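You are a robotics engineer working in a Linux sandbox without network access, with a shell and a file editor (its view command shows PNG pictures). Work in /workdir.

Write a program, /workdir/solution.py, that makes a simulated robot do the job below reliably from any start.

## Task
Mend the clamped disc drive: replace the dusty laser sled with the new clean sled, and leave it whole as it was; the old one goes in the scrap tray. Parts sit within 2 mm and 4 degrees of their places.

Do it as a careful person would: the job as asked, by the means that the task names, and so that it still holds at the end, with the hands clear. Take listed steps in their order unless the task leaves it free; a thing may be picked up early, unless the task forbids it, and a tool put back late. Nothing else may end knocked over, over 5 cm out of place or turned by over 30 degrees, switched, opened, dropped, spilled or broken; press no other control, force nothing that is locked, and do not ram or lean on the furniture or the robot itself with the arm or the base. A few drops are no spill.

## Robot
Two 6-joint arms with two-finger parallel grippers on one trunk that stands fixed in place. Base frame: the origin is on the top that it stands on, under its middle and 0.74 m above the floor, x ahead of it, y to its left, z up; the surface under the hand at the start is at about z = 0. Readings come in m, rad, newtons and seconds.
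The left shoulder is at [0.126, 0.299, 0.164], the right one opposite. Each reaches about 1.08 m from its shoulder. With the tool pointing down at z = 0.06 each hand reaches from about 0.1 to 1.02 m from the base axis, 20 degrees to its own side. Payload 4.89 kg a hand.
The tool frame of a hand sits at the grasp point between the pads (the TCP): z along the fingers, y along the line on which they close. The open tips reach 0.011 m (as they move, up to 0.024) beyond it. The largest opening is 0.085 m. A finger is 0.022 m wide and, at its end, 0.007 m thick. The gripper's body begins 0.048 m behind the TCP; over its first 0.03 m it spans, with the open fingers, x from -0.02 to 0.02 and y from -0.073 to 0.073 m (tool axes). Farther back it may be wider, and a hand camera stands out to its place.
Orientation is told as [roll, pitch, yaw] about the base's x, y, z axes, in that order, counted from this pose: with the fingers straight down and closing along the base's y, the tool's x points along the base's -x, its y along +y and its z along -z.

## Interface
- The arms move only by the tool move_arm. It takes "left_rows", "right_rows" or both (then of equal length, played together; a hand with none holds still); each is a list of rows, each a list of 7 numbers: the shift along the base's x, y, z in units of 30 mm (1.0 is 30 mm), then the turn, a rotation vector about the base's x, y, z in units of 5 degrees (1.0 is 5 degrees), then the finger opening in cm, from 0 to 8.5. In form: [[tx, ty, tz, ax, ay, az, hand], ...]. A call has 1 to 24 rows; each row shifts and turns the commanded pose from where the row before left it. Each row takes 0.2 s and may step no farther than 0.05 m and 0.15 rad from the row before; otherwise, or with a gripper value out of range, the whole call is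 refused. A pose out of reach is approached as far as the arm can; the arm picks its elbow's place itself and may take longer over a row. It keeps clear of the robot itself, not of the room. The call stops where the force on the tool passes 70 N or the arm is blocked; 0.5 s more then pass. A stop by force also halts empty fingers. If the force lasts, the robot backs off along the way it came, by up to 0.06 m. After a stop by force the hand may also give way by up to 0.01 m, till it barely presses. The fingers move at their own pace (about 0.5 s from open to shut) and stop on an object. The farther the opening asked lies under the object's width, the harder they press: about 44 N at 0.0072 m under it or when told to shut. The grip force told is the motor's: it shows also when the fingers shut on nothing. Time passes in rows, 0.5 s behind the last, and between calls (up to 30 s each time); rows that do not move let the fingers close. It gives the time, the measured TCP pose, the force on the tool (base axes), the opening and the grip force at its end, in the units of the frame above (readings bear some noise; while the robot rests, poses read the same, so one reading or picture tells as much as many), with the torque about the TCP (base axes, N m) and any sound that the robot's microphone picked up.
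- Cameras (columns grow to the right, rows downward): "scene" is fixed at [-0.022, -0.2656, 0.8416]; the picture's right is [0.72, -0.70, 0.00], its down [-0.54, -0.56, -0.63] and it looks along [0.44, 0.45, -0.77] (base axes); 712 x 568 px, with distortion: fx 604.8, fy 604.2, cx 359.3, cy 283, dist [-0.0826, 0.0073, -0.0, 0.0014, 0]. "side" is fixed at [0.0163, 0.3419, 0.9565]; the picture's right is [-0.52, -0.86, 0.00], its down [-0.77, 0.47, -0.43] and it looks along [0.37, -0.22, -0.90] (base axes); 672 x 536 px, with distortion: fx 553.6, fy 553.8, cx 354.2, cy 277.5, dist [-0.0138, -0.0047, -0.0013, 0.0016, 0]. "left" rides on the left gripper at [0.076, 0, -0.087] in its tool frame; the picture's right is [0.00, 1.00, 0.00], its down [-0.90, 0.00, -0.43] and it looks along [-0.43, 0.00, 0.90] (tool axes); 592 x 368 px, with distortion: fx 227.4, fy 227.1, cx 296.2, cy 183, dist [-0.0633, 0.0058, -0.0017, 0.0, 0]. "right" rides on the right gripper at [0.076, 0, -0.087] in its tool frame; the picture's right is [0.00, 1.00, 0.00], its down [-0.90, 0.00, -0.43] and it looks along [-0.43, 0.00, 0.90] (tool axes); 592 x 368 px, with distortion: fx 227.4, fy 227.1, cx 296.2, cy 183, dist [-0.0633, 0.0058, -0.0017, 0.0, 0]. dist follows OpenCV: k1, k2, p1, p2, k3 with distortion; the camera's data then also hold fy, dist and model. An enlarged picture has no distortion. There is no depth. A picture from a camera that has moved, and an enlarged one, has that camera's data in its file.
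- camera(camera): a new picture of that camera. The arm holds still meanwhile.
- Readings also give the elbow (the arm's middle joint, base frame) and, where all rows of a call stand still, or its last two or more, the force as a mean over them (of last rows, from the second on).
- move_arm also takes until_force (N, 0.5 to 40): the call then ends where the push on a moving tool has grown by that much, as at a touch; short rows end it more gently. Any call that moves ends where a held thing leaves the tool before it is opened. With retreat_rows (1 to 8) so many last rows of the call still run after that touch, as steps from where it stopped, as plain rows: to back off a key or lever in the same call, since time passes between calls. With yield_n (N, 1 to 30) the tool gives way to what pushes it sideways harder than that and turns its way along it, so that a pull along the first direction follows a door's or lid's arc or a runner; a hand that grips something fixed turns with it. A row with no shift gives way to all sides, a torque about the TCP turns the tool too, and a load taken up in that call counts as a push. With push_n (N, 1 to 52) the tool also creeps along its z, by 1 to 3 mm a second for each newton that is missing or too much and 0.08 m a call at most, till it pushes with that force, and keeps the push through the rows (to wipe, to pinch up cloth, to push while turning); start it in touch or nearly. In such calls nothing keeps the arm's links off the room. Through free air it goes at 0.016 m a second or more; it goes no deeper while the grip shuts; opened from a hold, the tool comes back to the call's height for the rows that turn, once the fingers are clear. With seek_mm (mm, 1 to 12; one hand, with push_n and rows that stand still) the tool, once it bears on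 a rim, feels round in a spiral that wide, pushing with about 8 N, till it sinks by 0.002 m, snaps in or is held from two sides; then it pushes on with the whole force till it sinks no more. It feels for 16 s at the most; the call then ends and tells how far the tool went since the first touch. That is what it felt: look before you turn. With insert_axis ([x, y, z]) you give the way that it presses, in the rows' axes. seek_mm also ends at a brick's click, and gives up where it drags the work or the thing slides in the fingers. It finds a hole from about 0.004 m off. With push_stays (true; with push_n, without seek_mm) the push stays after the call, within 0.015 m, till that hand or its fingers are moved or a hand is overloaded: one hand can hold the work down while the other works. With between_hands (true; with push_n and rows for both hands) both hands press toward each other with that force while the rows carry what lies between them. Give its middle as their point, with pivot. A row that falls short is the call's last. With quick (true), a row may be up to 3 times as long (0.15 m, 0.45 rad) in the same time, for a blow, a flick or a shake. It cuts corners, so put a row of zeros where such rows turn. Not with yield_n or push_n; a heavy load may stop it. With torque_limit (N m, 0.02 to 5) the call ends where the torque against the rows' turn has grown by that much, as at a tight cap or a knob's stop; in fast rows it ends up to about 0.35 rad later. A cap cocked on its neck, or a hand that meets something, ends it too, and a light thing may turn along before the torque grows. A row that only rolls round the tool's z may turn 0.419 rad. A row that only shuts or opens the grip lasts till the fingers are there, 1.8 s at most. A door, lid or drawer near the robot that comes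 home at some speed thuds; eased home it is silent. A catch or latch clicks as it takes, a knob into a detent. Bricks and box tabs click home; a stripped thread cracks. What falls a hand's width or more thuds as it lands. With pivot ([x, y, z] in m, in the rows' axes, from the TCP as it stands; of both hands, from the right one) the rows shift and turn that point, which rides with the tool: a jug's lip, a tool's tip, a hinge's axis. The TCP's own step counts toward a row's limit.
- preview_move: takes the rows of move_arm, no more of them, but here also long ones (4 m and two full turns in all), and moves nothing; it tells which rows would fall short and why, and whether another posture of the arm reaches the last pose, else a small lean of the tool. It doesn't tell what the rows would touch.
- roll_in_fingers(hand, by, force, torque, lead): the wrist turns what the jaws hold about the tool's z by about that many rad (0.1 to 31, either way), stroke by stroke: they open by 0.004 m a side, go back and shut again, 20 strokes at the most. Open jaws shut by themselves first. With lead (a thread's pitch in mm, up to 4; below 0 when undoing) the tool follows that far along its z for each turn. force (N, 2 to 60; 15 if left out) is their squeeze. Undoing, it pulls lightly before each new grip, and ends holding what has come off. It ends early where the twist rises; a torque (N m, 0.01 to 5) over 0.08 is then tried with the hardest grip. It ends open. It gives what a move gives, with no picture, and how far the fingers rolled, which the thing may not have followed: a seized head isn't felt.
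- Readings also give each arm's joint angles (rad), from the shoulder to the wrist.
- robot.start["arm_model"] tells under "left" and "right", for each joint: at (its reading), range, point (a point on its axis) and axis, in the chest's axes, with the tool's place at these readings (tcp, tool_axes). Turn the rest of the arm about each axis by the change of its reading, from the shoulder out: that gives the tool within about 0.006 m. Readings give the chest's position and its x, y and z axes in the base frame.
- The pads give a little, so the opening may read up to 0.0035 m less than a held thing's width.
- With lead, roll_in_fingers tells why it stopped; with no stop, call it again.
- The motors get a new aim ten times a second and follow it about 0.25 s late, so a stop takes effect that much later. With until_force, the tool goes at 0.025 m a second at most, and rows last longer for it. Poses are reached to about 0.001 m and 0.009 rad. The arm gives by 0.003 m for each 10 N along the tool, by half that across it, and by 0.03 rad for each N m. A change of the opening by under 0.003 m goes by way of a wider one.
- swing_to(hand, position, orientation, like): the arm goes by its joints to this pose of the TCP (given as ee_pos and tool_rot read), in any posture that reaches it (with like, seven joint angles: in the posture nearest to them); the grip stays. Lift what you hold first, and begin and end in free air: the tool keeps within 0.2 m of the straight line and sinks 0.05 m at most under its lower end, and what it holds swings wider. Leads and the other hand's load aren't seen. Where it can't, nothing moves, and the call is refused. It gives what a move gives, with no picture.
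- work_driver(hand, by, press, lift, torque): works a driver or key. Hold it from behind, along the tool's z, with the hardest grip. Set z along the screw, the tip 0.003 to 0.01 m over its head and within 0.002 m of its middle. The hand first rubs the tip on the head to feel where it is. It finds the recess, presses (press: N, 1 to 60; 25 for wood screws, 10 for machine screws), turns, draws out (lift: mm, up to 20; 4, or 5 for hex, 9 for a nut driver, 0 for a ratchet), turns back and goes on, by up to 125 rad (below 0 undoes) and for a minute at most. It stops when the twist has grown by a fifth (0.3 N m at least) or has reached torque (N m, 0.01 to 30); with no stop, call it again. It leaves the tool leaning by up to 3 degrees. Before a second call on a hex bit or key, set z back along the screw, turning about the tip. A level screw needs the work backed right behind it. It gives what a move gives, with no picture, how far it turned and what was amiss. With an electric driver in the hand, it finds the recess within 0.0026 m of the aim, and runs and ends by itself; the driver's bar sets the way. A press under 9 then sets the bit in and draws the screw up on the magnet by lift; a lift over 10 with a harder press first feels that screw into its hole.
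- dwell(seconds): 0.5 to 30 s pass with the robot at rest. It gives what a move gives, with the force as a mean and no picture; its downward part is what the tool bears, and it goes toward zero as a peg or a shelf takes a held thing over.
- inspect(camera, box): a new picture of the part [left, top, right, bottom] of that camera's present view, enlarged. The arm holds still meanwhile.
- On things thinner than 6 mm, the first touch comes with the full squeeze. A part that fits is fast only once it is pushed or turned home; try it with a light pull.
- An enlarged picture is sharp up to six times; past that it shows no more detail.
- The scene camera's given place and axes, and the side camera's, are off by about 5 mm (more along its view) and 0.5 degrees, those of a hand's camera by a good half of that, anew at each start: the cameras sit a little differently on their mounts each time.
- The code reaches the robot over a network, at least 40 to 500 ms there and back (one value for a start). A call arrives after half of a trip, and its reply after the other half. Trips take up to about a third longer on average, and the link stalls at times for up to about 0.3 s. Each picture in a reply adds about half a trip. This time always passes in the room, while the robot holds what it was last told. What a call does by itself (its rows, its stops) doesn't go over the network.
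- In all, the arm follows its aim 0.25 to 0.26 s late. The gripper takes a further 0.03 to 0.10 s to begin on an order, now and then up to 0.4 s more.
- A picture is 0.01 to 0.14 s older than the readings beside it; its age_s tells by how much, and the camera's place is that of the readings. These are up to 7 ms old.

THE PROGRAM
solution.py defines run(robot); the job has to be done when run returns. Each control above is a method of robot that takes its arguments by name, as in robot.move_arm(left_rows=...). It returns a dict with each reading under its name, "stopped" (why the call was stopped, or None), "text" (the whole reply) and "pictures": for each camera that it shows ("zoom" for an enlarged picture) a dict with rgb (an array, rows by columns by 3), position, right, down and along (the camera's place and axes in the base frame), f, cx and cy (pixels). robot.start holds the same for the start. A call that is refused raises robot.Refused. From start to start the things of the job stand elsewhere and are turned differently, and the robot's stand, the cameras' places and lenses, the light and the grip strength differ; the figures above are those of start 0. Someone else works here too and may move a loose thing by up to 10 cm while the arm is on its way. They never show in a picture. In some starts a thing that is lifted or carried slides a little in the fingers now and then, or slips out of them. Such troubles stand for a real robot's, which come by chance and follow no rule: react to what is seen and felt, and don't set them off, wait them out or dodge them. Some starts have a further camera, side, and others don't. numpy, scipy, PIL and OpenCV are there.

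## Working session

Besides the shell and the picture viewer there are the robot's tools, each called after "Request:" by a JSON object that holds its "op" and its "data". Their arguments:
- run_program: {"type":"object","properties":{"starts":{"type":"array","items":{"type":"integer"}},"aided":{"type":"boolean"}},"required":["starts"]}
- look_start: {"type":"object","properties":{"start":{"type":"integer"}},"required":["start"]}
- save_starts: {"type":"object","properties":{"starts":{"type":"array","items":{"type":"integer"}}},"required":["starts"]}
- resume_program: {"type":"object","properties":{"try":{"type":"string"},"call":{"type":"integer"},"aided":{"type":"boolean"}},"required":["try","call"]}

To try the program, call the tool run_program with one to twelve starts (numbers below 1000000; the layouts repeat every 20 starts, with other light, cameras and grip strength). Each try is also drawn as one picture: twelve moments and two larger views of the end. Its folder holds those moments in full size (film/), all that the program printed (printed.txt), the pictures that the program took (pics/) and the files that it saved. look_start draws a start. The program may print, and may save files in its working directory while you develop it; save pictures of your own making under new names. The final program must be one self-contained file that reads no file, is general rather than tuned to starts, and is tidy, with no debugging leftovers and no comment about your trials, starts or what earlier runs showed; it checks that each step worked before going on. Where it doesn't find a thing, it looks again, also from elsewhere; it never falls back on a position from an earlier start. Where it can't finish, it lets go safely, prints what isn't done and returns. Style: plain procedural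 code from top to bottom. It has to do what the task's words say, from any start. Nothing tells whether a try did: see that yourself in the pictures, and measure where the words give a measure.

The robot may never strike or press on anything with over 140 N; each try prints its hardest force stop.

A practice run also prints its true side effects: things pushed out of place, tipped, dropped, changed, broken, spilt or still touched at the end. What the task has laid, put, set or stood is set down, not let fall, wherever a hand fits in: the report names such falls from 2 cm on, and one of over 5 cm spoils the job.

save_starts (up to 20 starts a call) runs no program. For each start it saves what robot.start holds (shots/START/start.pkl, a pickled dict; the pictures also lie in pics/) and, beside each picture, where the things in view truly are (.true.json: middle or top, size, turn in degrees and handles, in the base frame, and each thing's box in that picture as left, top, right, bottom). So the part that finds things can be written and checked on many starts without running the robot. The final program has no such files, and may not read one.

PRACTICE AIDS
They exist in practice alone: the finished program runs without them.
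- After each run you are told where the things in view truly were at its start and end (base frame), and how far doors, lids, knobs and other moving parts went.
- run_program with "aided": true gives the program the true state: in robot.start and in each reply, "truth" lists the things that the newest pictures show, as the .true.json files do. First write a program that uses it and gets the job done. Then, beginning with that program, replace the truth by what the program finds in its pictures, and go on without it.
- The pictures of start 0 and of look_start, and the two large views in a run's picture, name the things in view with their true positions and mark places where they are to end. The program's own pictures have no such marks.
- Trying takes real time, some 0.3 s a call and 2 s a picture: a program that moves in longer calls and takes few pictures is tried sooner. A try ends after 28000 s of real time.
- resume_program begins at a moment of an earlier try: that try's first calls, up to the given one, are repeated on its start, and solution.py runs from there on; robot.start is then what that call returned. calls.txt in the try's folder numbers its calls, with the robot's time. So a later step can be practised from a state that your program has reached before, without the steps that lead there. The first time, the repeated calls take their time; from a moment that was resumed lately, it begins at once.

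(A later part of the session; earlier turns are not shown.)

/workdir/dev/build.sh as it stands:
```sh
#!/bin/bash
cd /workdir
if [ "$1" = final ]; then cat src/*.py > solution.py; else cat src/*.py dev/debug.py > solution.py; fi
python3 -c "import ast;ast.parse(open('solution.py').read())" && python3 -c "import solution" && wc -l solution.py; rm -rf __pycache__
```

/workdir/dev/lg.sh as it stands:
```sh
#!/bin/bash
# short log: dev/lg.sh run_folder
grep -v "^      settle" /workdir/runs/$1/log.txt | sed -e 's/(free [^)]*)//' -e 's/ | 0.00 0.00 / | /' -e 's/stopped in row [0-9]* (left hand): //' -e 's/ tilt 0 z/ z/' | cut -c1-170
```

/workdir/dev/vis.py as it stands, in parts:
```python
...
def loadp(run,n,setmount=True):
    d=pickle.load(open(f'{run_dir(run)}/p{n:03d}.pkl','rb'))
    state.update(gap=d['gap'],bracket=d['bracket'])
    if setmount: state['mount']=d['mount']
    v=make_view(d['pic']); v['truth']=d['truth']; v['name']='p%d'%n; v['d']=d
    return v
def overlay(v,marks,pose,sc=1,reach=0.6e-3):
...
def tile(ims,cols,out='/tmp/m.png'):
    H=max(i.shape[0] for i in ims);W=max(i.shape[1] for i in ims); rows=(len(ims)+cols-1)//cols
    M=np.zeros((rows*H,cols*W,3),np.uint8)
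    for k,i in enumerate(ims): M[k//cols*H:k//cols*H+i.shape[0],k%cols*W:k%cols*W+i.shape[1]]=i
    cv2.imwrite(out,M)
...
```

Request:
{"op": "run_program", "data": {"starts": [0,1,3,8,11,16,17,19], "aided": true}}

```text
start 0: the program ran to its end; ended at 1066 s after 658 calls; force stops 0; side effects: none; picture: runs/029_start0/film.png
truly, at the start (base frame, m): clean sled middle [0.347, -0.157, 0.006], turned -115.0 degrees; taped drive lid middle [0.356, 0.172, 0.043], turned -90.0 degrees; drv scrap top [0.32, 0.345, 0.004], turned -90.0 degrees; leaflet middle [0.615, 0.044, 0.133], turned -91.0 degrees; scrap tray middle [0.32, 0.345, 0.013], turned -90.0 degrees
truly, at the end (base frame, m): clean sled middle [0.319, 0.173, 0.028], turned -90.0 degrees; deck plate middle [0.335, 0.172, 0.029], turned -90.0 degrees; taped drive lid middle [0.356, 0.172, 0.043], turned -90.0 degrees; dusty laser sled middle [0.323, 0.323, 0.007], turned -92.0 degrees; drv scrap top [0.32, 0.345, 0.004], turned -90.0 degrees; scrap tray middle [0.32, 0.345, 0.013], turned -90.0 degrees; fan motor middle [0.44, -0.544, 0.041], turned -90.0 degrees; heater coil middle [0.43, -0.645, 0.031], turned -90.0 degrees; intake grille middle [0.325, -0.56, 0.041], turned -90.0 degrees; lint filter middle [0.325, -0.61, 0.041], turned -90.0 degrees; nozzle grille middle [0.315, -0.66, 0.03], turned -90.0 degrees; leaflet middle [0.624, -0.88, 0.133], turned -90.0 degrees
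deck plate: it slipped out of the fingers
dusty sled: it slipped out of the fingers
clean sled: it slipped out of the fingers
deck plate: it slipped out of the fingers
deck plate: it slipped out of the fingers
deck plate: it slipped out of the fingers
0.9/0.1 0.8/0.1 0.5/0.1 0.2/0.3 MENDED
END t 1066.0 calls 658 pics 125 cpu 180

start 1: the program ran to its end; ended at 2548 s after 1124 calls; force stops 0; side effects: none; picture: runs/029_start1/film.png
truly, at the start (base frame, m): clean sled middle [0.301, -0.122, 0.006], turned -91.0 degrees; taped drive lid middle [0.356, 0.222, 0.043], turned -90.0 degrees; drv scrap top [0.32, 0.395, 0.004], turned -90.0 degrees; leaflet middle [0.616, 0.116, 0.133], turned -87.0 degrees; scrap tray middle [0.32, 0.395, 0.013], turned -90.0 degrees
truly, at the end (base frame, m): clean sled middle [0.319, 0.222, 0.028], turned -90.0 degrees; deck plate middle [0.335, 0.222, 0.029], turned -90.0 degrees; taped drive lid middle [0.356, 0.222, 0.043], turned -90.0 degrees; dusty laser sled middle [0.32, 0.396, 0.007], turned 1.0 degrees; drv scrap top [0.32, 0.397, 0.004], turned -89.0 degrees; scrap tray middle [0.32, 0.397, 0.013], turned -89.0 degrees; fan motor middle [0.44, -0.494, 0.041], turned -90.0 degrees; heater coil middle [0.43, -0.595, 0.031], turned -90.0 degrees; lint filter middle [0.325, -0.56, 0.041], turned -90.0 degrees; intake grille middle [0.325, -0.51, 0.041], turned -90.0 degrees; nozzle grille middle [0.315, -0.61, 0.03], turned -90.0 degrees; leaflet middle [0.623, -0.83, 0.133], turned -90.0 degrees
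deck plate: it slipped out of the fingers
dusty sled: it slipped out of the fingers
dusty sled: it slipped out of the fingers
dusty sled: it slipped out of the fingers
dusty sled: it slipped out of the fingers
dusty sled: it slipped out of the fingers
dusty sled: it is no longer where it was
dusty sled: the fingers met something on the way down
dusty sled: it is no longer where it was
dusty sled: the fingers met something on the way down
dusty sled: it is no longer where it was
dusty sled: the fingers met something on the way down
dusty sled: it is no longer where it was
dusty sled: the fingers met something on the way down
dusty sled: it is no longer where it was
dusty sled: the fingers met something on the way down
dusty sled: it is no longer where it was
dusty sled: the fingers met something on the way down
dusty sled: it is no longer where it was
dusty sled: the fingers met something on the way down
dusty sled: it is no longer where it was
dusty sled: the fingers met something on the way down
dusty sled: the fingers met something on the way down
dusty sled: the fingers met something on the way down
clean sled: it is no longer where it was
0.6/0.3 0.5/0.0 0.1/0.0 MENDED
END t 2548.0 calls 1124 pics 282 cpu 1201

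start 3: the program ran to its end; ended at 878 s after 543 calls; force stops 0; side effects: none; picture: runs/029_start3/film.png
truly, at the start (base frame, m): clean sled middle [0.337, -0.107, 0.006], turned -107.0 degrees; taped drive lid middle [0.356, 0.222, 0.043], turned -90.0 degrees; drv scrap top [0.32, 0.395, 0.004], turned -90.0 degrees; leaflet middle [0.622, 0.128, 0.133], turned -92.0 degrees; scrap tray middle [0.32, 0.395, 0.013], turned -90.0 degrees
truly, at the end (base frame, m): clean sled middle [0.319, 0.222, 0.028], turned -90.0 degrees; taped drive lid middle [0.356, 0.222, 0.043], turned -90.0 degrees; dusty laser sled middle [0.32, 0.395, 0.007], turned -90.0 degrees; drv scrap top [0.321, 0.395, 0.004], turned -90.0 degrees; scrap tray middle [0.321, 0.395, 0.013], turned -90.0 degrees; fan motor middle [0.44, -0.494, 0.041], turned -90.0 degrees; heater coil middle [0.43, -0.595, 0.031], turned -90.0 degrees; lint filter middle [0.325, -0.56, 0.041], turned -90.0 degrees; intake grille middle [0.325, -0.51, 0.041], turned -90.0 degrees; nozzle grille middle [0.315, -0.61, 0.03], turned -90.0 degrees; leaflet middle [0.624, -0.83, 0.133], turned -90.0 degrees
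clean sled: it slipped out of the fingers
lid: it slipped out of the fingers
1.0/0.1 0.4/0.1 0.4/0.0 MENDED
END t 878.1 calls 543 pics 94 cpu 100

start 8: the program ran to its end; ended at 793 s after 604 calls; force stops 0; side effects: none; picture: runs/029_start8/film.png
truly, at the start (base frame, m): clean sled middle [0.25, 0.06, 0.016], turned -90.0 degrees; taped drive lid middle [0.306, 0.372, 0.043], turned -90.0 degrees; drv scrap top [0.303, 0.198, 0.004], turned 67.0 degrees; leaflet middle [0.558, 0.246, 0.133], turned -84.0 degrees; scrap tray middle [0.303, 0.198, 0.013], turned 67.0 degrees
truly, at the end (base frame, m): clean sled middle [0.238, 0.249, 0.003], turned 60.0 degrees; deck plate middle [0.415, 0.534, 0.015], turned -90.0 degrees; taped drive lid middle [0.306, 0.372, 0.043], turned -90.0 degrees; dusty laser sled middle [0.304, 0.197, 0.007], turned -91.0 degrees; drv scrap top [0.305, 0.196, 0.004], turned 67.0 degrees; scrap tray middle [0.305, 0.196, 0.013], turned 67.0 degrees; leaflet middle [0.573, -0.68, 0.133], turned -90.0 degrees; leaflet middle [0.558, 0.246, 0.133], turned -84.0 degrees; heater coil middle [0.38, -0.445, 0.031], turned -90.0 degrees; fan motor middle [0.39, -0.344, 0.041], turned -90.0 degrees; nozzle grille middle [0.265, -0.46, 0.03], turned -90.0 degrees; lint filter middle [0.275, -0.41, 0.041], turned -90.0 degrees; intake grille middle [0.275, -0.36, 0.041], turned -90.0 degrees
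deck plate: it slipped out of the fingers
deck plate: it slipped out of the fingers
clean sled: it slipped out of the fingers
clean sled: the fingers met something on the way down
clean sled: the hand met something on the way down
clean sled: the fingers met something on the way down
clean sled: the fingers met something on the way down
clean sled: the fingers met something on the way down
clean sled: the fingers met something on the way down
clean sled: the fingers met something on the way down
clean sled: the fingers met something on the way down
Moving the lid: the lid is in the way of the clean sled.
Stopped: the lid is in the way of the clean sled. Not done: fit the clean sled; put back the deck plate; shut the lid.
0.2/0.4 FAILED
END t 792.6 calls 604 pics 114 cpu 193

start 11: the program ran to its end; ended at 1801 s after 1104 calls; force stops 0; side effects: none; picture: runs/029_start11/film.png
truly, at the start (base frame, m): clean sled middle [0.341, -0.119, 0.006], turned -120.0 degrees; taped drive lid middle [0.356, 0.222, 0.043], turned -90.0 degrees; drv scrap top [0.32, 0.395, 0.004], turned -90.0 degrees; leaflet middle [0.608, 0.024, 0.133], turned -87.0 degrees; scrap tray middle [0.32, 0.395, 0.013], turned -90.0 degrees
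truly, at the end (base frame, m): clean sled middle [0.319, 0.221, 0.028], turned -91.0 degrees; deck plate middle [0.335, 0.222, 0.029], turned -90.0 degrees; taped drive lid middle [0.356, 0.222, 0.043], turned -90.0 degrees; dusty laser sled middle [0.32, 0.395, 0.007], turned -90.0 degrees; drv scrap top [0.321, 0.395, 0.004], turned -90.0 degrees; scrap tray middle [0.321, 0.395, 0.013], turned -90.0 degrees; fan motor middle [0.44, -0.494, 0.041], turned -90.0 degrees; heater coil middle [0.43, -0.595, 0.031], turned -90.0 degrees; lint filter middle [0.325, -0.56, 0.041], turned -90.0 degrees; intake grille middle [0.325, -0.51, 0.041], turned -90.0 degrees; nozzle grille middle [0.315, -0.61, 0.03], turned -90.0 degrees; leaflet middle [0.623, -0.83, 0.133], turned -90.0 degrees
deck plate: it slipped out of the fingers
dusty sled: it slipped out of the fingers
clean sled: it slipped out of the fingers
clean sled: it slipped out of the fingers
clean sled: it slipped out of the fingers
deck plate: it slipped out of the fingers
deck plate: it slipped out of the fingers
0.6/0.8 0.7/0.7 0.3/0.0 0.3/0.1 MENDED
END t 1800.6 calls 1104 pics 211 cpu 423

start 16: the program ran to its end; ended at 1086 s after 530 calls; force stops 0; side effects: none; picture: runs/029_start16/film.png
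truly, at the start (base frame, m): clean sled middle [0.335, -0.031, 0.006], turned -72.0 degrees; taped drive lid middle [0.356, 0.322, 0.043], turned -90.0 degrees; drv scrap top [0.32, 0.495, 0.004], turned -90.0 degrees; leaflet middle [0.614, 0.22, 0.133], turned -90.0 degrees; scrap tray middle [0.32, 0.495, 0.013], turned -90.0 degrees
truly, at the end (base frame, m): clean sled middle [0.335, -0.031, 0.006], turned -72.0 degrees; deck plate middle [0.465, 0.484, 0.015], turned -90.0 degrees; taped drive lid middle [0.42, -0.031, 0.025], turned -90.0 degrees; dusty laser sled middle [0.287, 0.426, 0.003], turned -147.0 degrees; drv scrap top [0.32, 0.495, 0.004], turned -90.0 degrees; scrap tray middle [0.32, 0.495, 0.013], turned -90.0 degrees; heater coil middle [0.43, -0.495, 0.031], turned -90.0 degrees; lint filter middle [0.325, -0.46, 0.041], turned -90.0 degrees; fan motor middle [0.44, -0.394, 0.041], turned -90.0 degrees; nozzle grille middle [0.315, -0.51, 0.03], turned -90.0 degrees; leaflet middle [0.623, -0.73, 0.133], turned -90.0 degrees; intake grille middle [0.325, -0.41, 0.041], turned -90.0 degrees; leaflet middle [0.614, 0.22, 0.133], turned -90.0 degrees
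lid: it slipped out of the fingers
dusty sled: it slipped out of the fingers
dusty sled: the arm was stopped: stopped in row 6 (left hand): the arm was blocked (forearm on the robot's body); the commanded pose is now the measured one
dusty sled: the fingers didn't close on it
dusty sled: the fingers didn't close on it
dusty sled: the fingers didn't close on it
Stopped: the dusty sled is nowhere to be seen. Not done: scrap the dusty sled; fit the clean sled; put back the deck plate; shut the lid.
 FAILED
END t 1086.3 calls 530 pics 175 cpu 543

start 17: the program ran to its end; ended at 953 s after 673 calls; force stops 0; side effects: none; picture: runs/029_start17/film.png
truly, at the start (base frame, m): clean sled middle [0.352, -0.108, 0.006], turned -97.0 degrees; taped drive lid middle [0.356, 0.222, 0.043], turned -90.0 degrees; drv scrap top [0.32, 0.395, 0.004], turned -90.0 degrees; leaflet middle [0.621, 0.066, 0.133], turned -88.0 degrees; scrap tray middle [0.32, 0.395, 0.013], turned -90.0 degrees
truly, at the end (base frame, m): clean sled middle [0.319, 0.221, 0.028], turned -90.0 degrees; deck plate middle [0.336, 0.222, 0.029], turned -90.0 degrees; taped drive lid middle [0.356, 0.222, 0.043], turned -90.0 degrees; dusty laser sled middle [0.319, 0.394, 0.007], turned -90.0 degrees; drv scrap top [0.319, 0.396, 0.004], turned -90.0 degrees; scrap tray middle [0.319, 0.396, 0.013], turned -90.0 degrees; fan motor middle [0.44, -0.494, 0.041], turned -90.0 degrees; heater coil middle [0.43, -0.595, 0.031], turned -90.0 degrees; lint filter middle [0.325, -0.56, 0.041], turned -90.0 degrees; intake grille middle [0.325, -0.51, 0.041], turned -90.0 degrees; nozzle grille middle [0.315, -0.61, 0.03], turned -90.0 degrees; leaflet middle [0.623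, -0.83, 0.133], turned -90.0 degrees
dusty sled: it slipped out of the fingers
dusty sled: it slipped out of the fingers
clean sled: it slipped out of the fingers
clean sled: it slipped out of the fingers
clean sled: it slipped out of the fingers
0.5/0.0 0.4/0.0 0.2/0.0 MENDED
END t 952.5 calls 673 pics 113 cpu 196

start 19: the program ran to its end; ended at 1267 s after 799 calls; force stops 0; side effects: none; picture: runs/029_start19/film.png
truly, at the start (base frame, m): clean sled middle [0.347, -0.075, 0.006], turned -80.0 degrees; taped drive lid middle [0.356, 0.272, 0.043], turned -90.0 degrees; drv scrap top [0.32, 0.445, 0.004], turned -90.0 degrees; leaflet middle [0.6, 0.169, 0.133], turned -85.0 degrees; scrap tray middle [0.32, 0.445, 0.013], turned -90.0 degrees
truly, at the end (base frame, m): clean sled middle [0.319, 0.272, 0.028], turned -90.0 degrees; deck plate middle [0.335, 0.272, 0.029], turned -90.0 degrees; taped drive lid middle [0.356, 0.272, 0.043], turned -90.0 degrees; dusty laser sled middle [0.32, 0.444, 0.007], turned -90.0 degrees; drv scrap top [0.32, 0.445, 0.004], turned -90.0 degrees; scrap tray middle [0.32, 0.445, 0.013], turned -90.0 degrees; heater coil middle [0.43, -0.545, 0.031], turned -90.0 degrees; fan motor middle [0.44, -0.444, 0.041], turned -90.0 degrees; lint filter middle [0.325, -0.51, 0.041], turned -90.0 degrees; nozzle grille middle [0.315, -0.56, 0.03], turned -90.0 degrees; intake grille middle [0.325, -0.46, 0.041], turned -90.0 degrees; leaflet middle [0.624, -0.78, 0.133], turned -90.0 degrees; leaflet middle [0.6, 0.169, 0.133], turned -85.0 degrees
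clean sled: it slipped out of the fingers
deck plate: it slipped out of the fingers
dusty sled: it slipped out of the fingers
dusty sled: it slipped out of the fingers
clean sled: it slipped out of the fingers
lid: it slipped out of the fingers
0.8/0.2 0.4/0.1 0.3/0.2 0.5/0.0 MENDED
END t 1267.0 calls 799 pics 134 cpu 214
```

```bash
cd /workdir; for r in 029_start8 029_start16; do echo == $r; dev/lg.sh $r | grep -v "in hand\|^      q\|None q" | awk '/sled: it slipped/{p=1} p' | cut -c1-175 | head -62; done
```

```text
== 029_start8
clean sled: it slipped out of the fingers
  measure clean sled p78 FAILED  q    TRUE [0.238, 0.249] yaw 150.0 z [0.0, 0.006]
  sight clean sled p80 238.89 249.22 3.66 | -0.90 1.41 150.34 q 1.00
  measure clean sled p82 238.67 249.72 4.44 | 150.16  q 1.00 1.00 J0.97 J1.00   TRUE [0.238, 0.249] yaw 150.0 z [0.0, 0.006]
PLAN clean sled t 505.1 #385 pv 2 hand  0.00 13.00 -29.84 ->  -0.00 13.00 89.95 49 to 249.71 59.87 17.84 | -90.05
    #392 [0.2384, 0.2493, 0.0272] F [0.7, 0.2, 0.6] gap 0.0493 [] TOUCH
clean sled: the fingers met something on the way down
  measure clean sled p85 238.69 249.83 4.33 | 150.15  q 1.00 1.00 1.00 J1.00 J1.00   TRUE [0.238, 0.249] yaw 150.0 z [0.0, 0.006]
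PLAN clean sled t 530.8 #402 pv 2 hand  0.00 13.00 -29.85 ->  -0.00 13.00 89.95 54 to 249.71 59.87 17.84 | -90.05
    #404 [0.2446, 0.2465, 0.0467] F [0.5, 0.4, 0.7] gap 0.054 [] TOUCH
clean sled: the hand met something on the way down
  measure clean sled p87 238.51 249.74 4.78 | 150.15  q 1.00 1.00 J1.00 J1.00   TRUE [0.238, 0.249] yaw 150.0 z [0.0, 0.006]
PLAN clean sled t 551.0 #414 pv 2 hand  -0.00 13.00 -29.85 ->  -0.00 13.00 89.95 49 to 249.71 59.87 17.84 | -90.05
    #421 [0.2383, 0.2499, 0.0277] F [0.7, -0.3, 1.1] gap 0.049 [] TOUCH
clean sled: the fingers met something on the way down
  measure clean sled p90 238.66 249.56 4.70 | 150.15  q 1.00 1.00 1.00 J1.00 J1.00   TRUE [0.238, 0.249] yaw 150.0 z [0.0, 0.006]
PLAN clean sled t 577.3 #431 pv 2 hand  0.00 13.00 -29.85 ->  -0.00 13.00 89.95 49 to 249.71 59.87 17.84 | -90.05
    #439 [0.2374, 0.2496, 0.0276] F [0.4, 0.9, 0.7] gap 0.0489 [] TOUCH
clean sled: the fingers met something on the way down
  measure clean sled p93 238.60 249.75 4.71 | 150.14  q 1.00 1.00 1.00 J1.00 J1.00   TRUE [0.238, 0.249] yaw 150.0 z [0.0, 0.006]
PLAN clean sled t 605.0 #449 pv 2 hand  -0.00 13.00 -29.86 ->  -0.00 13.00 89.95 49 to 249.71 59.87 17.84 | -90.05
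    #455 [0.2358, 0.2516, 0.0285] F [-0.1, 0.0, 1.1] gap 0.0493 [] TOUCH
clean sled: the fingers met something on the way down
  measure clean sled p96 238.36 249.57 5.33 | 150.24  q 1.00 1.00 1.00 J0.96 J0.99   TRUE [0.238, 0.249] yaw 150.0 z [0.0, 0.006]
PLAN clean sled t 631.3 #465 pv 2 hand  0.00 13.00 -29.76 ->  -0.00 13.00 89.95 49 to 249.71 59.87 17.84 | -90.05
    #479 [0.241, 0.2484, 0.0268] F [-0.6, 0.0, -0.3] gap 0.0494 [] TOUCH
clean sled: the fingers met something on the way down
  measure clean sled p99 238.49 249.64 4.50 | 150.12  q 1.00 1.00 1.00 J1.00 J1.00   TRUE [0.238, 0.249] yaw 150.0 z [0.0, 0.006]
PLAN clean sled t 665.9 #498 pv 11 hand  -0.00 6.00 -29.88 ->  0.00 6.00 89.95 49 to 249.71 59.87 17.84 | -90.05
    #504 [0.2395, 0.2489, 0.0279] F [0.0, 0.0, 0.3] gap 0.0492 [] TOUCH
clean sled: the fingers met something on the way down
  measure clean sled p102 238.53 249.58 4.79 | 150.15  q 1.00 1.00 1.00 J0.90 J0.95   TRUE [0.238, 0.249] yaw 150.0 z [0.0, 0.006]
PLAN clean sled t 692.8 #530 pv 18 hand  0.00 13.00 -29.85 ->  -0.00 13.00 89.95 49 to 249.71 59.87 17.84 | -90.05
    #538 [0.239, 0.2502, 0.0277] F [0.3, -0.6, 1.2] gap 0.049 [] TOUCH
clean sled: the fingers met something on the way down
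  measure clean sled p105 238.64 249.61 4.42 | 150.12  q 1.00 1.00 1.00 J1.00 J1.00   TRUE [0.238, 0.249] yaw 150.0 z [0.0, 0.006]
Moving the lid: the lid is in the way of the clean sled.
  measure lid p107 371.19 19.52 17.78 | -0.27  q 0.98 0.98 J0.98 J0.97   TRUE [0.371, 0.019] yaw 0.0 z [0.013, 0.036]
PLAN lid t 727.0 #552 pv 2 hand  0.00 0.00 89.73 ->  0.00 0.00 89.91 22 to 305.99 372.11 35.23 | -0.09
  picked p108 gap 0.0029 lacking 0.0 q 1.00
    #587 [0.3096, 0.3721, 0.0635] F [-0.3, -0.4, 1.2] gap 0.0027 [] TOUCH
    #589 [0.3097, 0.3721, 0.0633] F [-2.4, 0.4, 6.4] gap 0.0027 [] 
    #590 [0.3098, 0.3721, 0.0631] F [-2.1, 0.1, 8.3] gap 0.0027 [] 
    #591 [0.3093, 0.372, 0.0625] F [-6.2, -0.3, 11.6] gap 0.0027 ['heard: snap'] 
  set down True miss -0.53 0.20 0.60 | 0.31 0.05 0.44
  measure lid p112 306.09 371.98 35.27 | 0.33  q 0.98 0.98 J0.98 J0.98   TRUE [0.306, 0.372] yaw 0.0 z [0.031, 0.054]
The lid sits 0.2 mm and 0.4 degrees from its place.
  measure clean sled p114 238.63 249.79 4.60 | 150.12  q 1.00 1.00 J1.00 J1.00   TRUE [0.238, 0.249] yaw 150.0 z [0.0, 0.006]
Stopped: the lid is in the way of the clean sled. Not done: fit the clean sled; put back the deck plate; shut the lid.
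== 029_start16
dusty sled: it slipped out of the fingers
  measure dusty sled p54 FAILED  q    TRUE [0.283, 0.422] yaw -58.0 tilt 180 z [0.0, 0.006]
    #239 [0.2384, 0.461, 0.1785] F [0.3, 0.3, 0.9] gap 0.0846 [] the arm was blocked (forearm on the robot's body); the commanded 
dusty sled: the arm was stopped: the arm was blocked (forearm on the robot's body); the commanded pose is now the measured one
  measure dusty sled p62 FAILED  q 0.58   TRUE [0.283, 0.422] yaw -58.0 tilt 180 z [0.0, 0.006]
  fallen dusty sled p70 283.57 421.48 -0.15 | 179.79 -0.12 -58.11 T179   TRUE [0.283, 0.422] yaw -58.0 tilt 180 z [0.0, 0.006] 
  measure scrap tray p72 320.31 494.79 24.55 | -0.11  q 1.00 1.00 1.00 J1.00 J1.00   TRUE [0.32, 0.495] yaw 0.0 z [0.0, 0.025]
PLAN dusty sled t 423.9 #277 pv 16 hand  -0.22 12.88 -58.16 ->  0.00 13.00 90.00 54 to 320.31 494.79 4.35 | 180.00 0.00 90.00
    #289 [0.2917, 0.409, 0.0221] F [0.4, 0.9, 0.8] gap 0.0538 [] TOUCH
    #291 [0.2928, 0.4105, 0.0265] F [5.4, 6.6, 4.3] gap 0.0344 [] 
    #292 [0.2928, 0.4105, 0.0265] F [4.3, 6.9, 3.0] gap 0.0344 [] 
dusty sled: the fingers didn't close on it
  fallen dusty sled p78 283.93 421.76 -0.42 | -179.59 -0.21 -57.67 T179   TRUE [0.284, 0.422] yaw -58.0 tilt 180 z [0.0, 0.006] 
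  measure scrap tray p80 320.34 494.68 24.81 | -0.11  q 1.00 1.00 1.00 J1.00 J1.00   TRUE [0.32, 0.495] yaw 0.0 z [0.0, 0.025]
PLAN dusty sled t 511.0 #326 pv 16 hand  0.42 12.79 -57.58 ->  0.00 13.00 90.00 49 to 320.34 494.68 4.61 | 180.00 0.00 90.00
    #336 [0.2889, 0.4129, 0.0232] F [-0.1, 0.4, 1.0] gap 0.0491 [] TOUCH
dusty sled: the fingers didn't close on it
  fallen dusty sled p86 285.10 424.50 -0.13 | -179.74 -0.07 -57.47 T179  
  measure scrap tray p88 320.30 494.78 24.81 | -0.12  q 1.00 1.00 1.00 J1.00 J1.00 
PLAN dusty sled t 596.6 #361 pv 4 hand  0.27 12.93 -57.41 ->  0.00 13.00 90.00 49 to 320.30 494.78 4.61 | 180.00 0.00 90.00
    #377 [0.293, 0.4121, 0.0231] F [-0.5, -0.9, 0.5] gap 0.0494 [] TOUCH
dusty sled: the fingers didn't close on it
  fallen dusty sled p94 FAILED   TRUE [0.287, 0.426] yaw -57.0 tilt 180 z [0.0, 0.006] 
  measure dusty sled p95 FAILED  q    TRUE [0.287, 0.426] yaw -57.0 tilt 180 z [0.0, 0.006]
  fallen dusty sled p103 FAILED   TRUE [0.287, 0.426] yaw -57.0 tilt 180 z [0.0, 0.006] 
  fallen dusty sled p150 FAILED   TRUE [0.287, 0.426] yaw -57.0 tilt 180 z [0.0, 0.006] 
  fallen dusty sled p155 FAILED   TRUE [0.287, 0.426] yaw -57.0 tilt 180 z [0.0, 0.006] 
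  fallen dusty sled p160 FAILED   TRUE [0.287, 0.426] yaw -57.0 tilt 180 z [0.0, 0.006] 
  fallen dusty sled p165 FAILED   TRUE [0.287, 0.426] yaw -57.0 tilt 180 z [0.0, 0.006] 
  fallen dusty sled p170 FAILED   TRUE [0.287, 0.426] yaw -57.0 tilt 180 z [0.0, 0.006] 
  fallen dusty sled p175 FAILED   TRUE [0.287, 0.426] yaw -57.0 tilt 180 z [0.0, 0.006] 
Stopped: the dusty sled is nowhere to be seen. Not done: scrap the dusty sled; fit the clean sled; put back the deck plate; shut the lid.
```

```bash
cd /workdir; dev/lg.sh 029_start1 | grep -v "in hand\|^      q\|None q\|scrap tray" | awk '/no longer/{p=1} p' | cut -c1-165 | head -24; echo ...;  dev/lg.sh 029_start1 | grep -v "in hand\|^      q\|None q\|scrap tray" | grep -B4 -m1 "no longer" | cut -c1-165; dev/lg.sh 029_start1 | grep "PLAN dusty" | tail -6 | cut -c1-150
```

```text
dusty sled: it is no longer where it was
  fallen dusty sled p101 345.59 328.58 -0.72 | 179.84 1.07 -81.02 T178   TRUE [0.346, 0.329] yaw -81.0 tilt 180 z [0.0, 0.006] 
PLAN dusty sled t 811.4 #452 pv 2 hand  0.16 11.93 99.02 ->  0.00 13.00 90.00 54 to 319.80 394.63 3.83 | 180.00 0.00 -90.00
    #458 [0.3465, 0.328, 0.0266] F [0.7, -0.6, -0.4] gap 0.0543 [] TOUCH
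dusty sled: the fingers met something on the way down
  fallen dusty sled p109 345.49 328.65 -0.53 | -179.60 1.76 -81.25 T178   TRUE [0.346, 0.329] yaw -81.0 tilt 180 z [0.0, 0.006] 
PLAN dusty sled t 887.0 #479 pv 2 hand  0.41 -11.24 -81.34 ->  -0.00 -13.00 -90.00 54 to 319.88 394.47 4.10 | 180.00 0.00 -90.00
dusty sled: it is no longer where it was
  fallen dusty sled p117 345.64 328.55 -0.49 | 179.79 -0.62 99.02 T179   TRUE [0.346, 0.329] yaw -81.0 tilt 180 z [0.0, 0.006] 
PLAN dusty sled t 944.4 #502 pv 2 hand  -0.22 12.38 98.97 ->  0.00 13.00 -90.00 54 to 319.80 394.78 4.38 | 180.00 0.00 -90.00
    #510 [0.3455, 0.3274, 0.0269] F [-0.1, 0.2, 0.6] gap 0.0541 [] TOUCH
dusty sled: the fingers met something on the way down
  fallen dusty sled p125 345.50 328.57 -0.45 | 179.60 1.98 -81.18 T177   TRUE [0.346, 0.329] yaw -81.0 tilt 180 z [0.0, 0.006] 
PLAN dusty sled t 1032.1 #531 pv 2 hand  -0.41 -11.02 -81.08 ->  -0.00 -13.00 -90.00 54 to 319.60 394.89 4.21 | 180.00 0.00 -90.00
dusty sled: it is no longer where it was
  fallen dusty sled p133 345.46 328.59 -0.50 | 179.65 -0.09 99.05 T179   TRUE [0.346, 0.329] yaw -81.0 tilt 180 z [0.0, 0.006] 
PLAN dusty sled t 1108.6 #554 pv 2 hand  -0.36 12.91 98.97 ->  0.00 13.00 -90.00 54 to 319.68 394.96 4.43 | 180.00 0.00 -90.00
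    #562 [0.346, 0.3278, 0.0268] F [0.4, 1.4, 1.3] gap 0.0542 [] TOUCH
dusty sled: the fingers met something on the way down
  fallen dusty sled p141 345.54 328.54 -0.71 | 179.49 -2.24 98.48 T177   TRUE [0.346, 0.329] yaw -81.0 tilt 180 z [0.0, 0.006] 
PLAN dusty sled t 1199.0 #583 pv 2 hand  0.52 -10.76 -81.63 ->  0.00 -13.00 90.00 54 to 319.52 395.42 3.86 | 180.00 0.00 -90.00
dusty sled: it is no longer where it was
  fallen dusty sled p149 345.47 328.56 -0.77 | 179.59 -0.59 -81.04 T179   TRUE [0.346, 0.329] yaw -81.0 tilt 180 z [0.0, 0.006] 
PLAN dusty sled t 1274.9 #606 pv 2 hand  0.42 13.59 99.05 ->  0.00 13.00 90.00 54 to 319.49 395.41 4.11 | 180.00 0.00 -90.00
...
dusty sled: it slipped out of the fingers
  measure dusty sled p85 FAILED  q 0.62   TRUE [0.346, 0.329] yaw -81.0 tilt 180 z [0.0, 0.006]
  fallen dusty sled p93 345.48 328.55 -0.98 | 178.78 -5.34 97.99 T174   TRUE [0.346, 0.329] yaw -81.0 tilt 180 z [0.0, 0.006] 
PLAN dusty sled t 736.4 #429 pv 2 hand  1.22 -7.66 -82.29 ->  0.00 -13.00 90.00 54 to 319.69 394.70 4.38 | 180.00 0.00 -90.00
dusty sled: it is no longer where it was
PLAN dusty sled t 1751.7 #764 pv 2 hand  -0.52 11.43 98.52 ->  0.00 13.00 -90.00 54 to 319.80 395.92 4.06 | 180.00 0.00 -90.00
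PLAN dusty sled t 1836.7 #791 pv 2 hand  0.09 -12.33 -80.92 ->  0.00 -13.00 90.00 54 to 319.82 395.87 4.09 | 180.00 0.00 -90.00
PLAN dusty sled t 1914.1 #814 pv 2 hand  0.11 2.12 98.83 ->  0.00 6.00 90.00 54 to 319.79 395.89 4.32 | 180.00 0.00 -90.00
PLAN dusty sled t 2005.9 #846 pv 2 hand  -0.46 13.02 98.85 ->  0.00 13.00 90.00 54 to 319.86 396.02 4.43 | 180.00 0.00 -90.00
PLAN dusty sled t 2090.4 #876 pv 2 hand  0.49 13.59 -80.89 ->  0.00 13.00 -90.00 49 to 319.60 396.54 4.05 | 180.00 0.00 -90.00
PLAN dusty sled t 2177.0 #910 pv 2 hand  -0.45 -7.04 99.22 ->  0.00 -6.00 -90.00 49 to 319.63 396.72 4.26 | 180.00 0.00 -90.00
```

```bash
cd /workdir; python3 - <<'E'
exec(open('/workdir/dev/vis.py').read())
ims=[overlay(loadp('/workdir/runs/'+r,n),None,None) for r,n in (('029_start8',79),('029_start8',83),('029_start16',67),('029_start16',92),('029_start1',98),('029_start1',94))]
tile(ims,2)
E
```

```text
(no output)
```

View /tmp/m.png

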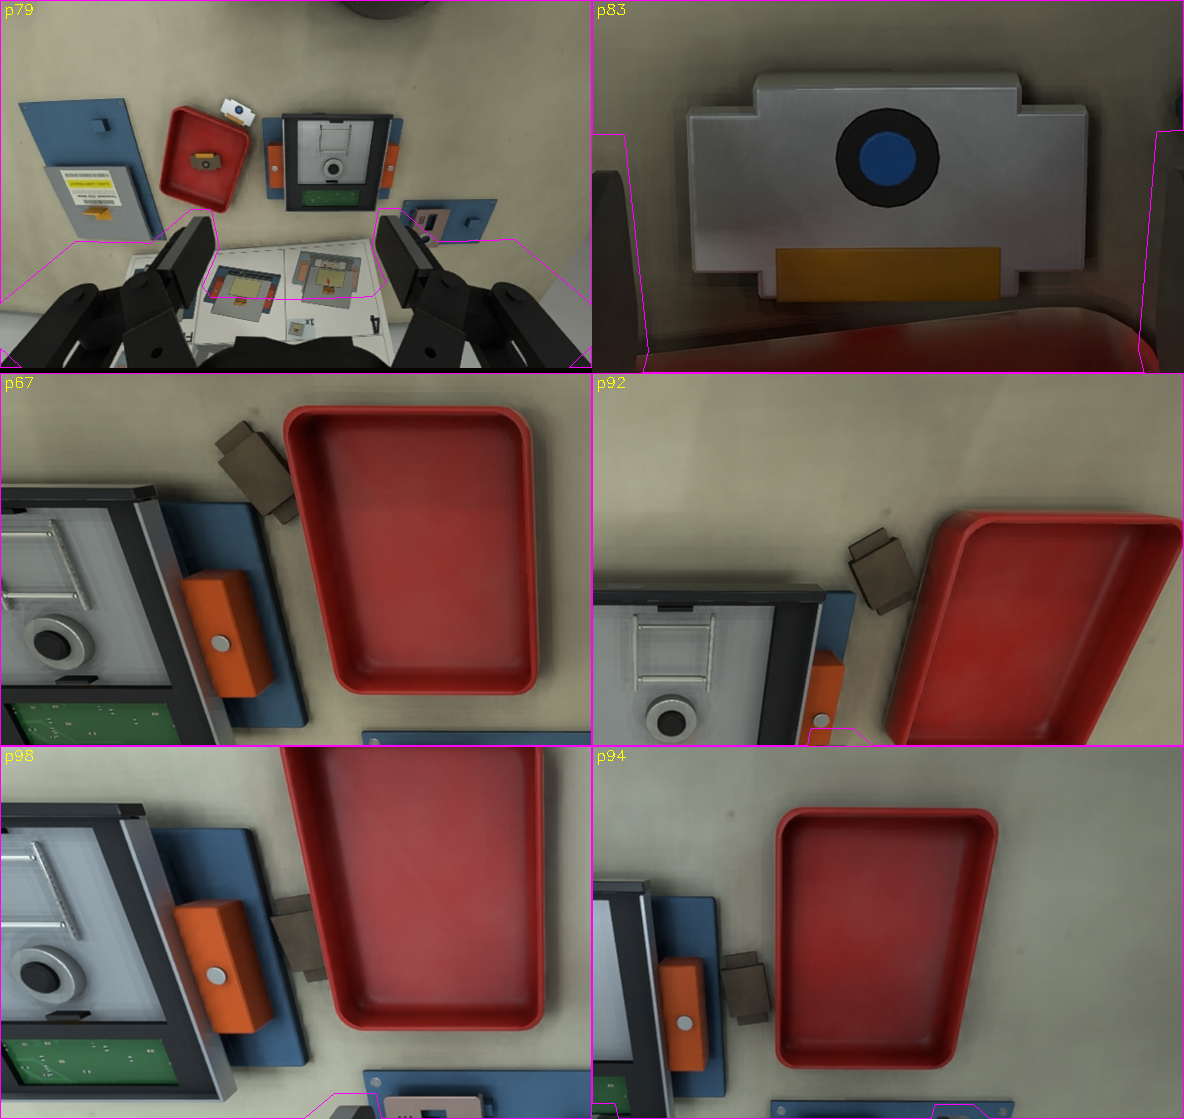

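```bash
cd /workdir; cat dev/x1.py dev/buildx.sh dev/t18.py; grep -A1 "fallen dusty sled p\(86\|94\|103\) " runs/029_start16/log.txt | cut -c1-200; grep -A2 "PLAN dusty" runs/029_start1/log.txt | tail -8 | cut -c1-170
```

```text
def mend(to_do):
    park_right_arm(); survey(); take_off_lid()
    def put(name, place):
        find(name); keep=THINGS[name]['attitudes']
        THINGS[name]['attitudes']=[]
        try: ok=shift(name,[(0,place)])
        except Unfinished as e: ok=str(e)
        THINGS[name]['attitudes']=keep; print('PUT',name,ok)
    lay_aside('deck plate')
    for name in ('clean sled','deck plate'):
        lay_aside(name)
        A=THINGS[name]['attitudes']; rest=rest_of(name)
        put(name,rest@A[4][1]); put(name,rest@A[6][1])
        if name=='deck plate':
            state['poses'][name]=rest
            find(name)
        else:
            d=state['poses']['drive']
            put(name,frame(d[0,3]-0.03,d[1,3]-0.15,state['table']+5.5*MM,40)@A[6][1])
            state['poses'][name]=frame(d[0,3]-0.01,d[1,3]-0.17,0.005)
        lay_aside(name)
#!/bin/bash
cd /workdir; dev/build.sh >/dev/null
python3 - $1 <<'P'
import sys
s=open('solution.py').read(); open('solution.py','w').write(s.replace('_run=run\n',open(sys.argv[1]).read()+'\n_run=run\n'))
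P
wc -l solution.py
exec(open('/workdir/dev/vis.py').read())
import time
run,name=sys.argv[1],sys.argv[2]
g=frame(*[float(x) for x in sys.argv[3].split(',')])
vs=[loadp('/workdir/runs/'+run,int(n)) for n in sys.argv[4:]]
it=iter(vs)
travel=lambda *a:None
vantage=lambda *a:None
photograph=lambda *a:next(it)
ground=lambda pts,o: np.full(len(pts),pts[:,2].min())
_f=fit
def fit(*a,**k):
    r=_f(*a,**k); print('   ',ps(r[0]),'%.2f'%r[1],len(hits_of(a[0],a[1],r[0]))); return r
t=time.time(); r=measure_fallen(name,g); print(r,ps(state['poses'][name]) if r else '',time.time()-t)
if r:
    p=state['poses'][name]; ims=[]
    for v in vs:
        im=overlay(v,THINGS[name]['edges'],p,2); c=project(v,p[:3,3][None])[0][0]*2
        x,y=int(c[0]),int(c[1]); ims.append(im[max(0,y-200):y+200,max(0,x-240):x+240])
    tile(ims,3)
  fallen dusty sled p86 285.10 424.50 -0.13 | -179.74 -0.07 -57.47 T179  
      q 1.00 J0.89 J0.89 J0.36 J0.89 J0.45 J0.31 J0.28 J0.37 J0.45 J0.35 J0.29 J0.89 J0.38 J0.39 J0.31 J0.42 J0.89 J0.43 J0.42
--
  fallen dusty sled p94 FAILED   TRUE [0.287, 0.426] yaw -57.0 tilt 180 z [0.0, 0.006] 
      q 1.00 J0.85 J0.85 J0.36 J0.27 J0.39 J0.33 J0.29 J0.47 J0.27 J0.39 J0.89 J0.37 J0.35 J0.42 J0.37 J0.34 J0.42 J0.86 J0.86
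--
  fallen dusty sled p103 FAILED   TRUE [0.287, 0.426] yaw -57.0 tilt 180 z [0.0, 0.006] 
      q J0.88 J0.88 J0.32 J0.36 J0.38 J0.28 J0.40 J0.88 J0.29 J0.34 J0.29 J0.32 J0.31 J0.41 J0.41 J0.38 J0.88 J0.42 J0.42
--
PLAN dusty sled t 2090.4 #876 pv 2 hand  0.49 13.59 -80.89 ->  0.00 13.00 -90.00 49 to 319.60 396.54 4.05 | 180.00 0.00 -90.00
    #890 [0.3464, 0.3235, 0.0311] F [0.0, -1.3, 0.8] gap 0.049 [] stopped in row 3 (left hand): TOUCH
dusty sled: the fingers met something on the way down
--
PLAN dusty sled t 2177.0 #910 pv 2 hand  -0.45 -7.04 99.22 ->  0.00 -6.00 -90.00 49 to 319.63 396.72 4.26 | 180.00 0.00 -90.00
    #919 [0.3456, 0.3288, 0.0225] F [-0.4, -0.8, 0.6] gap 0.0492 [] stopped in row 4 (left hand): TOUCH
  picked p240 gap 0.0419 lacking -0.4 q 0.52
```

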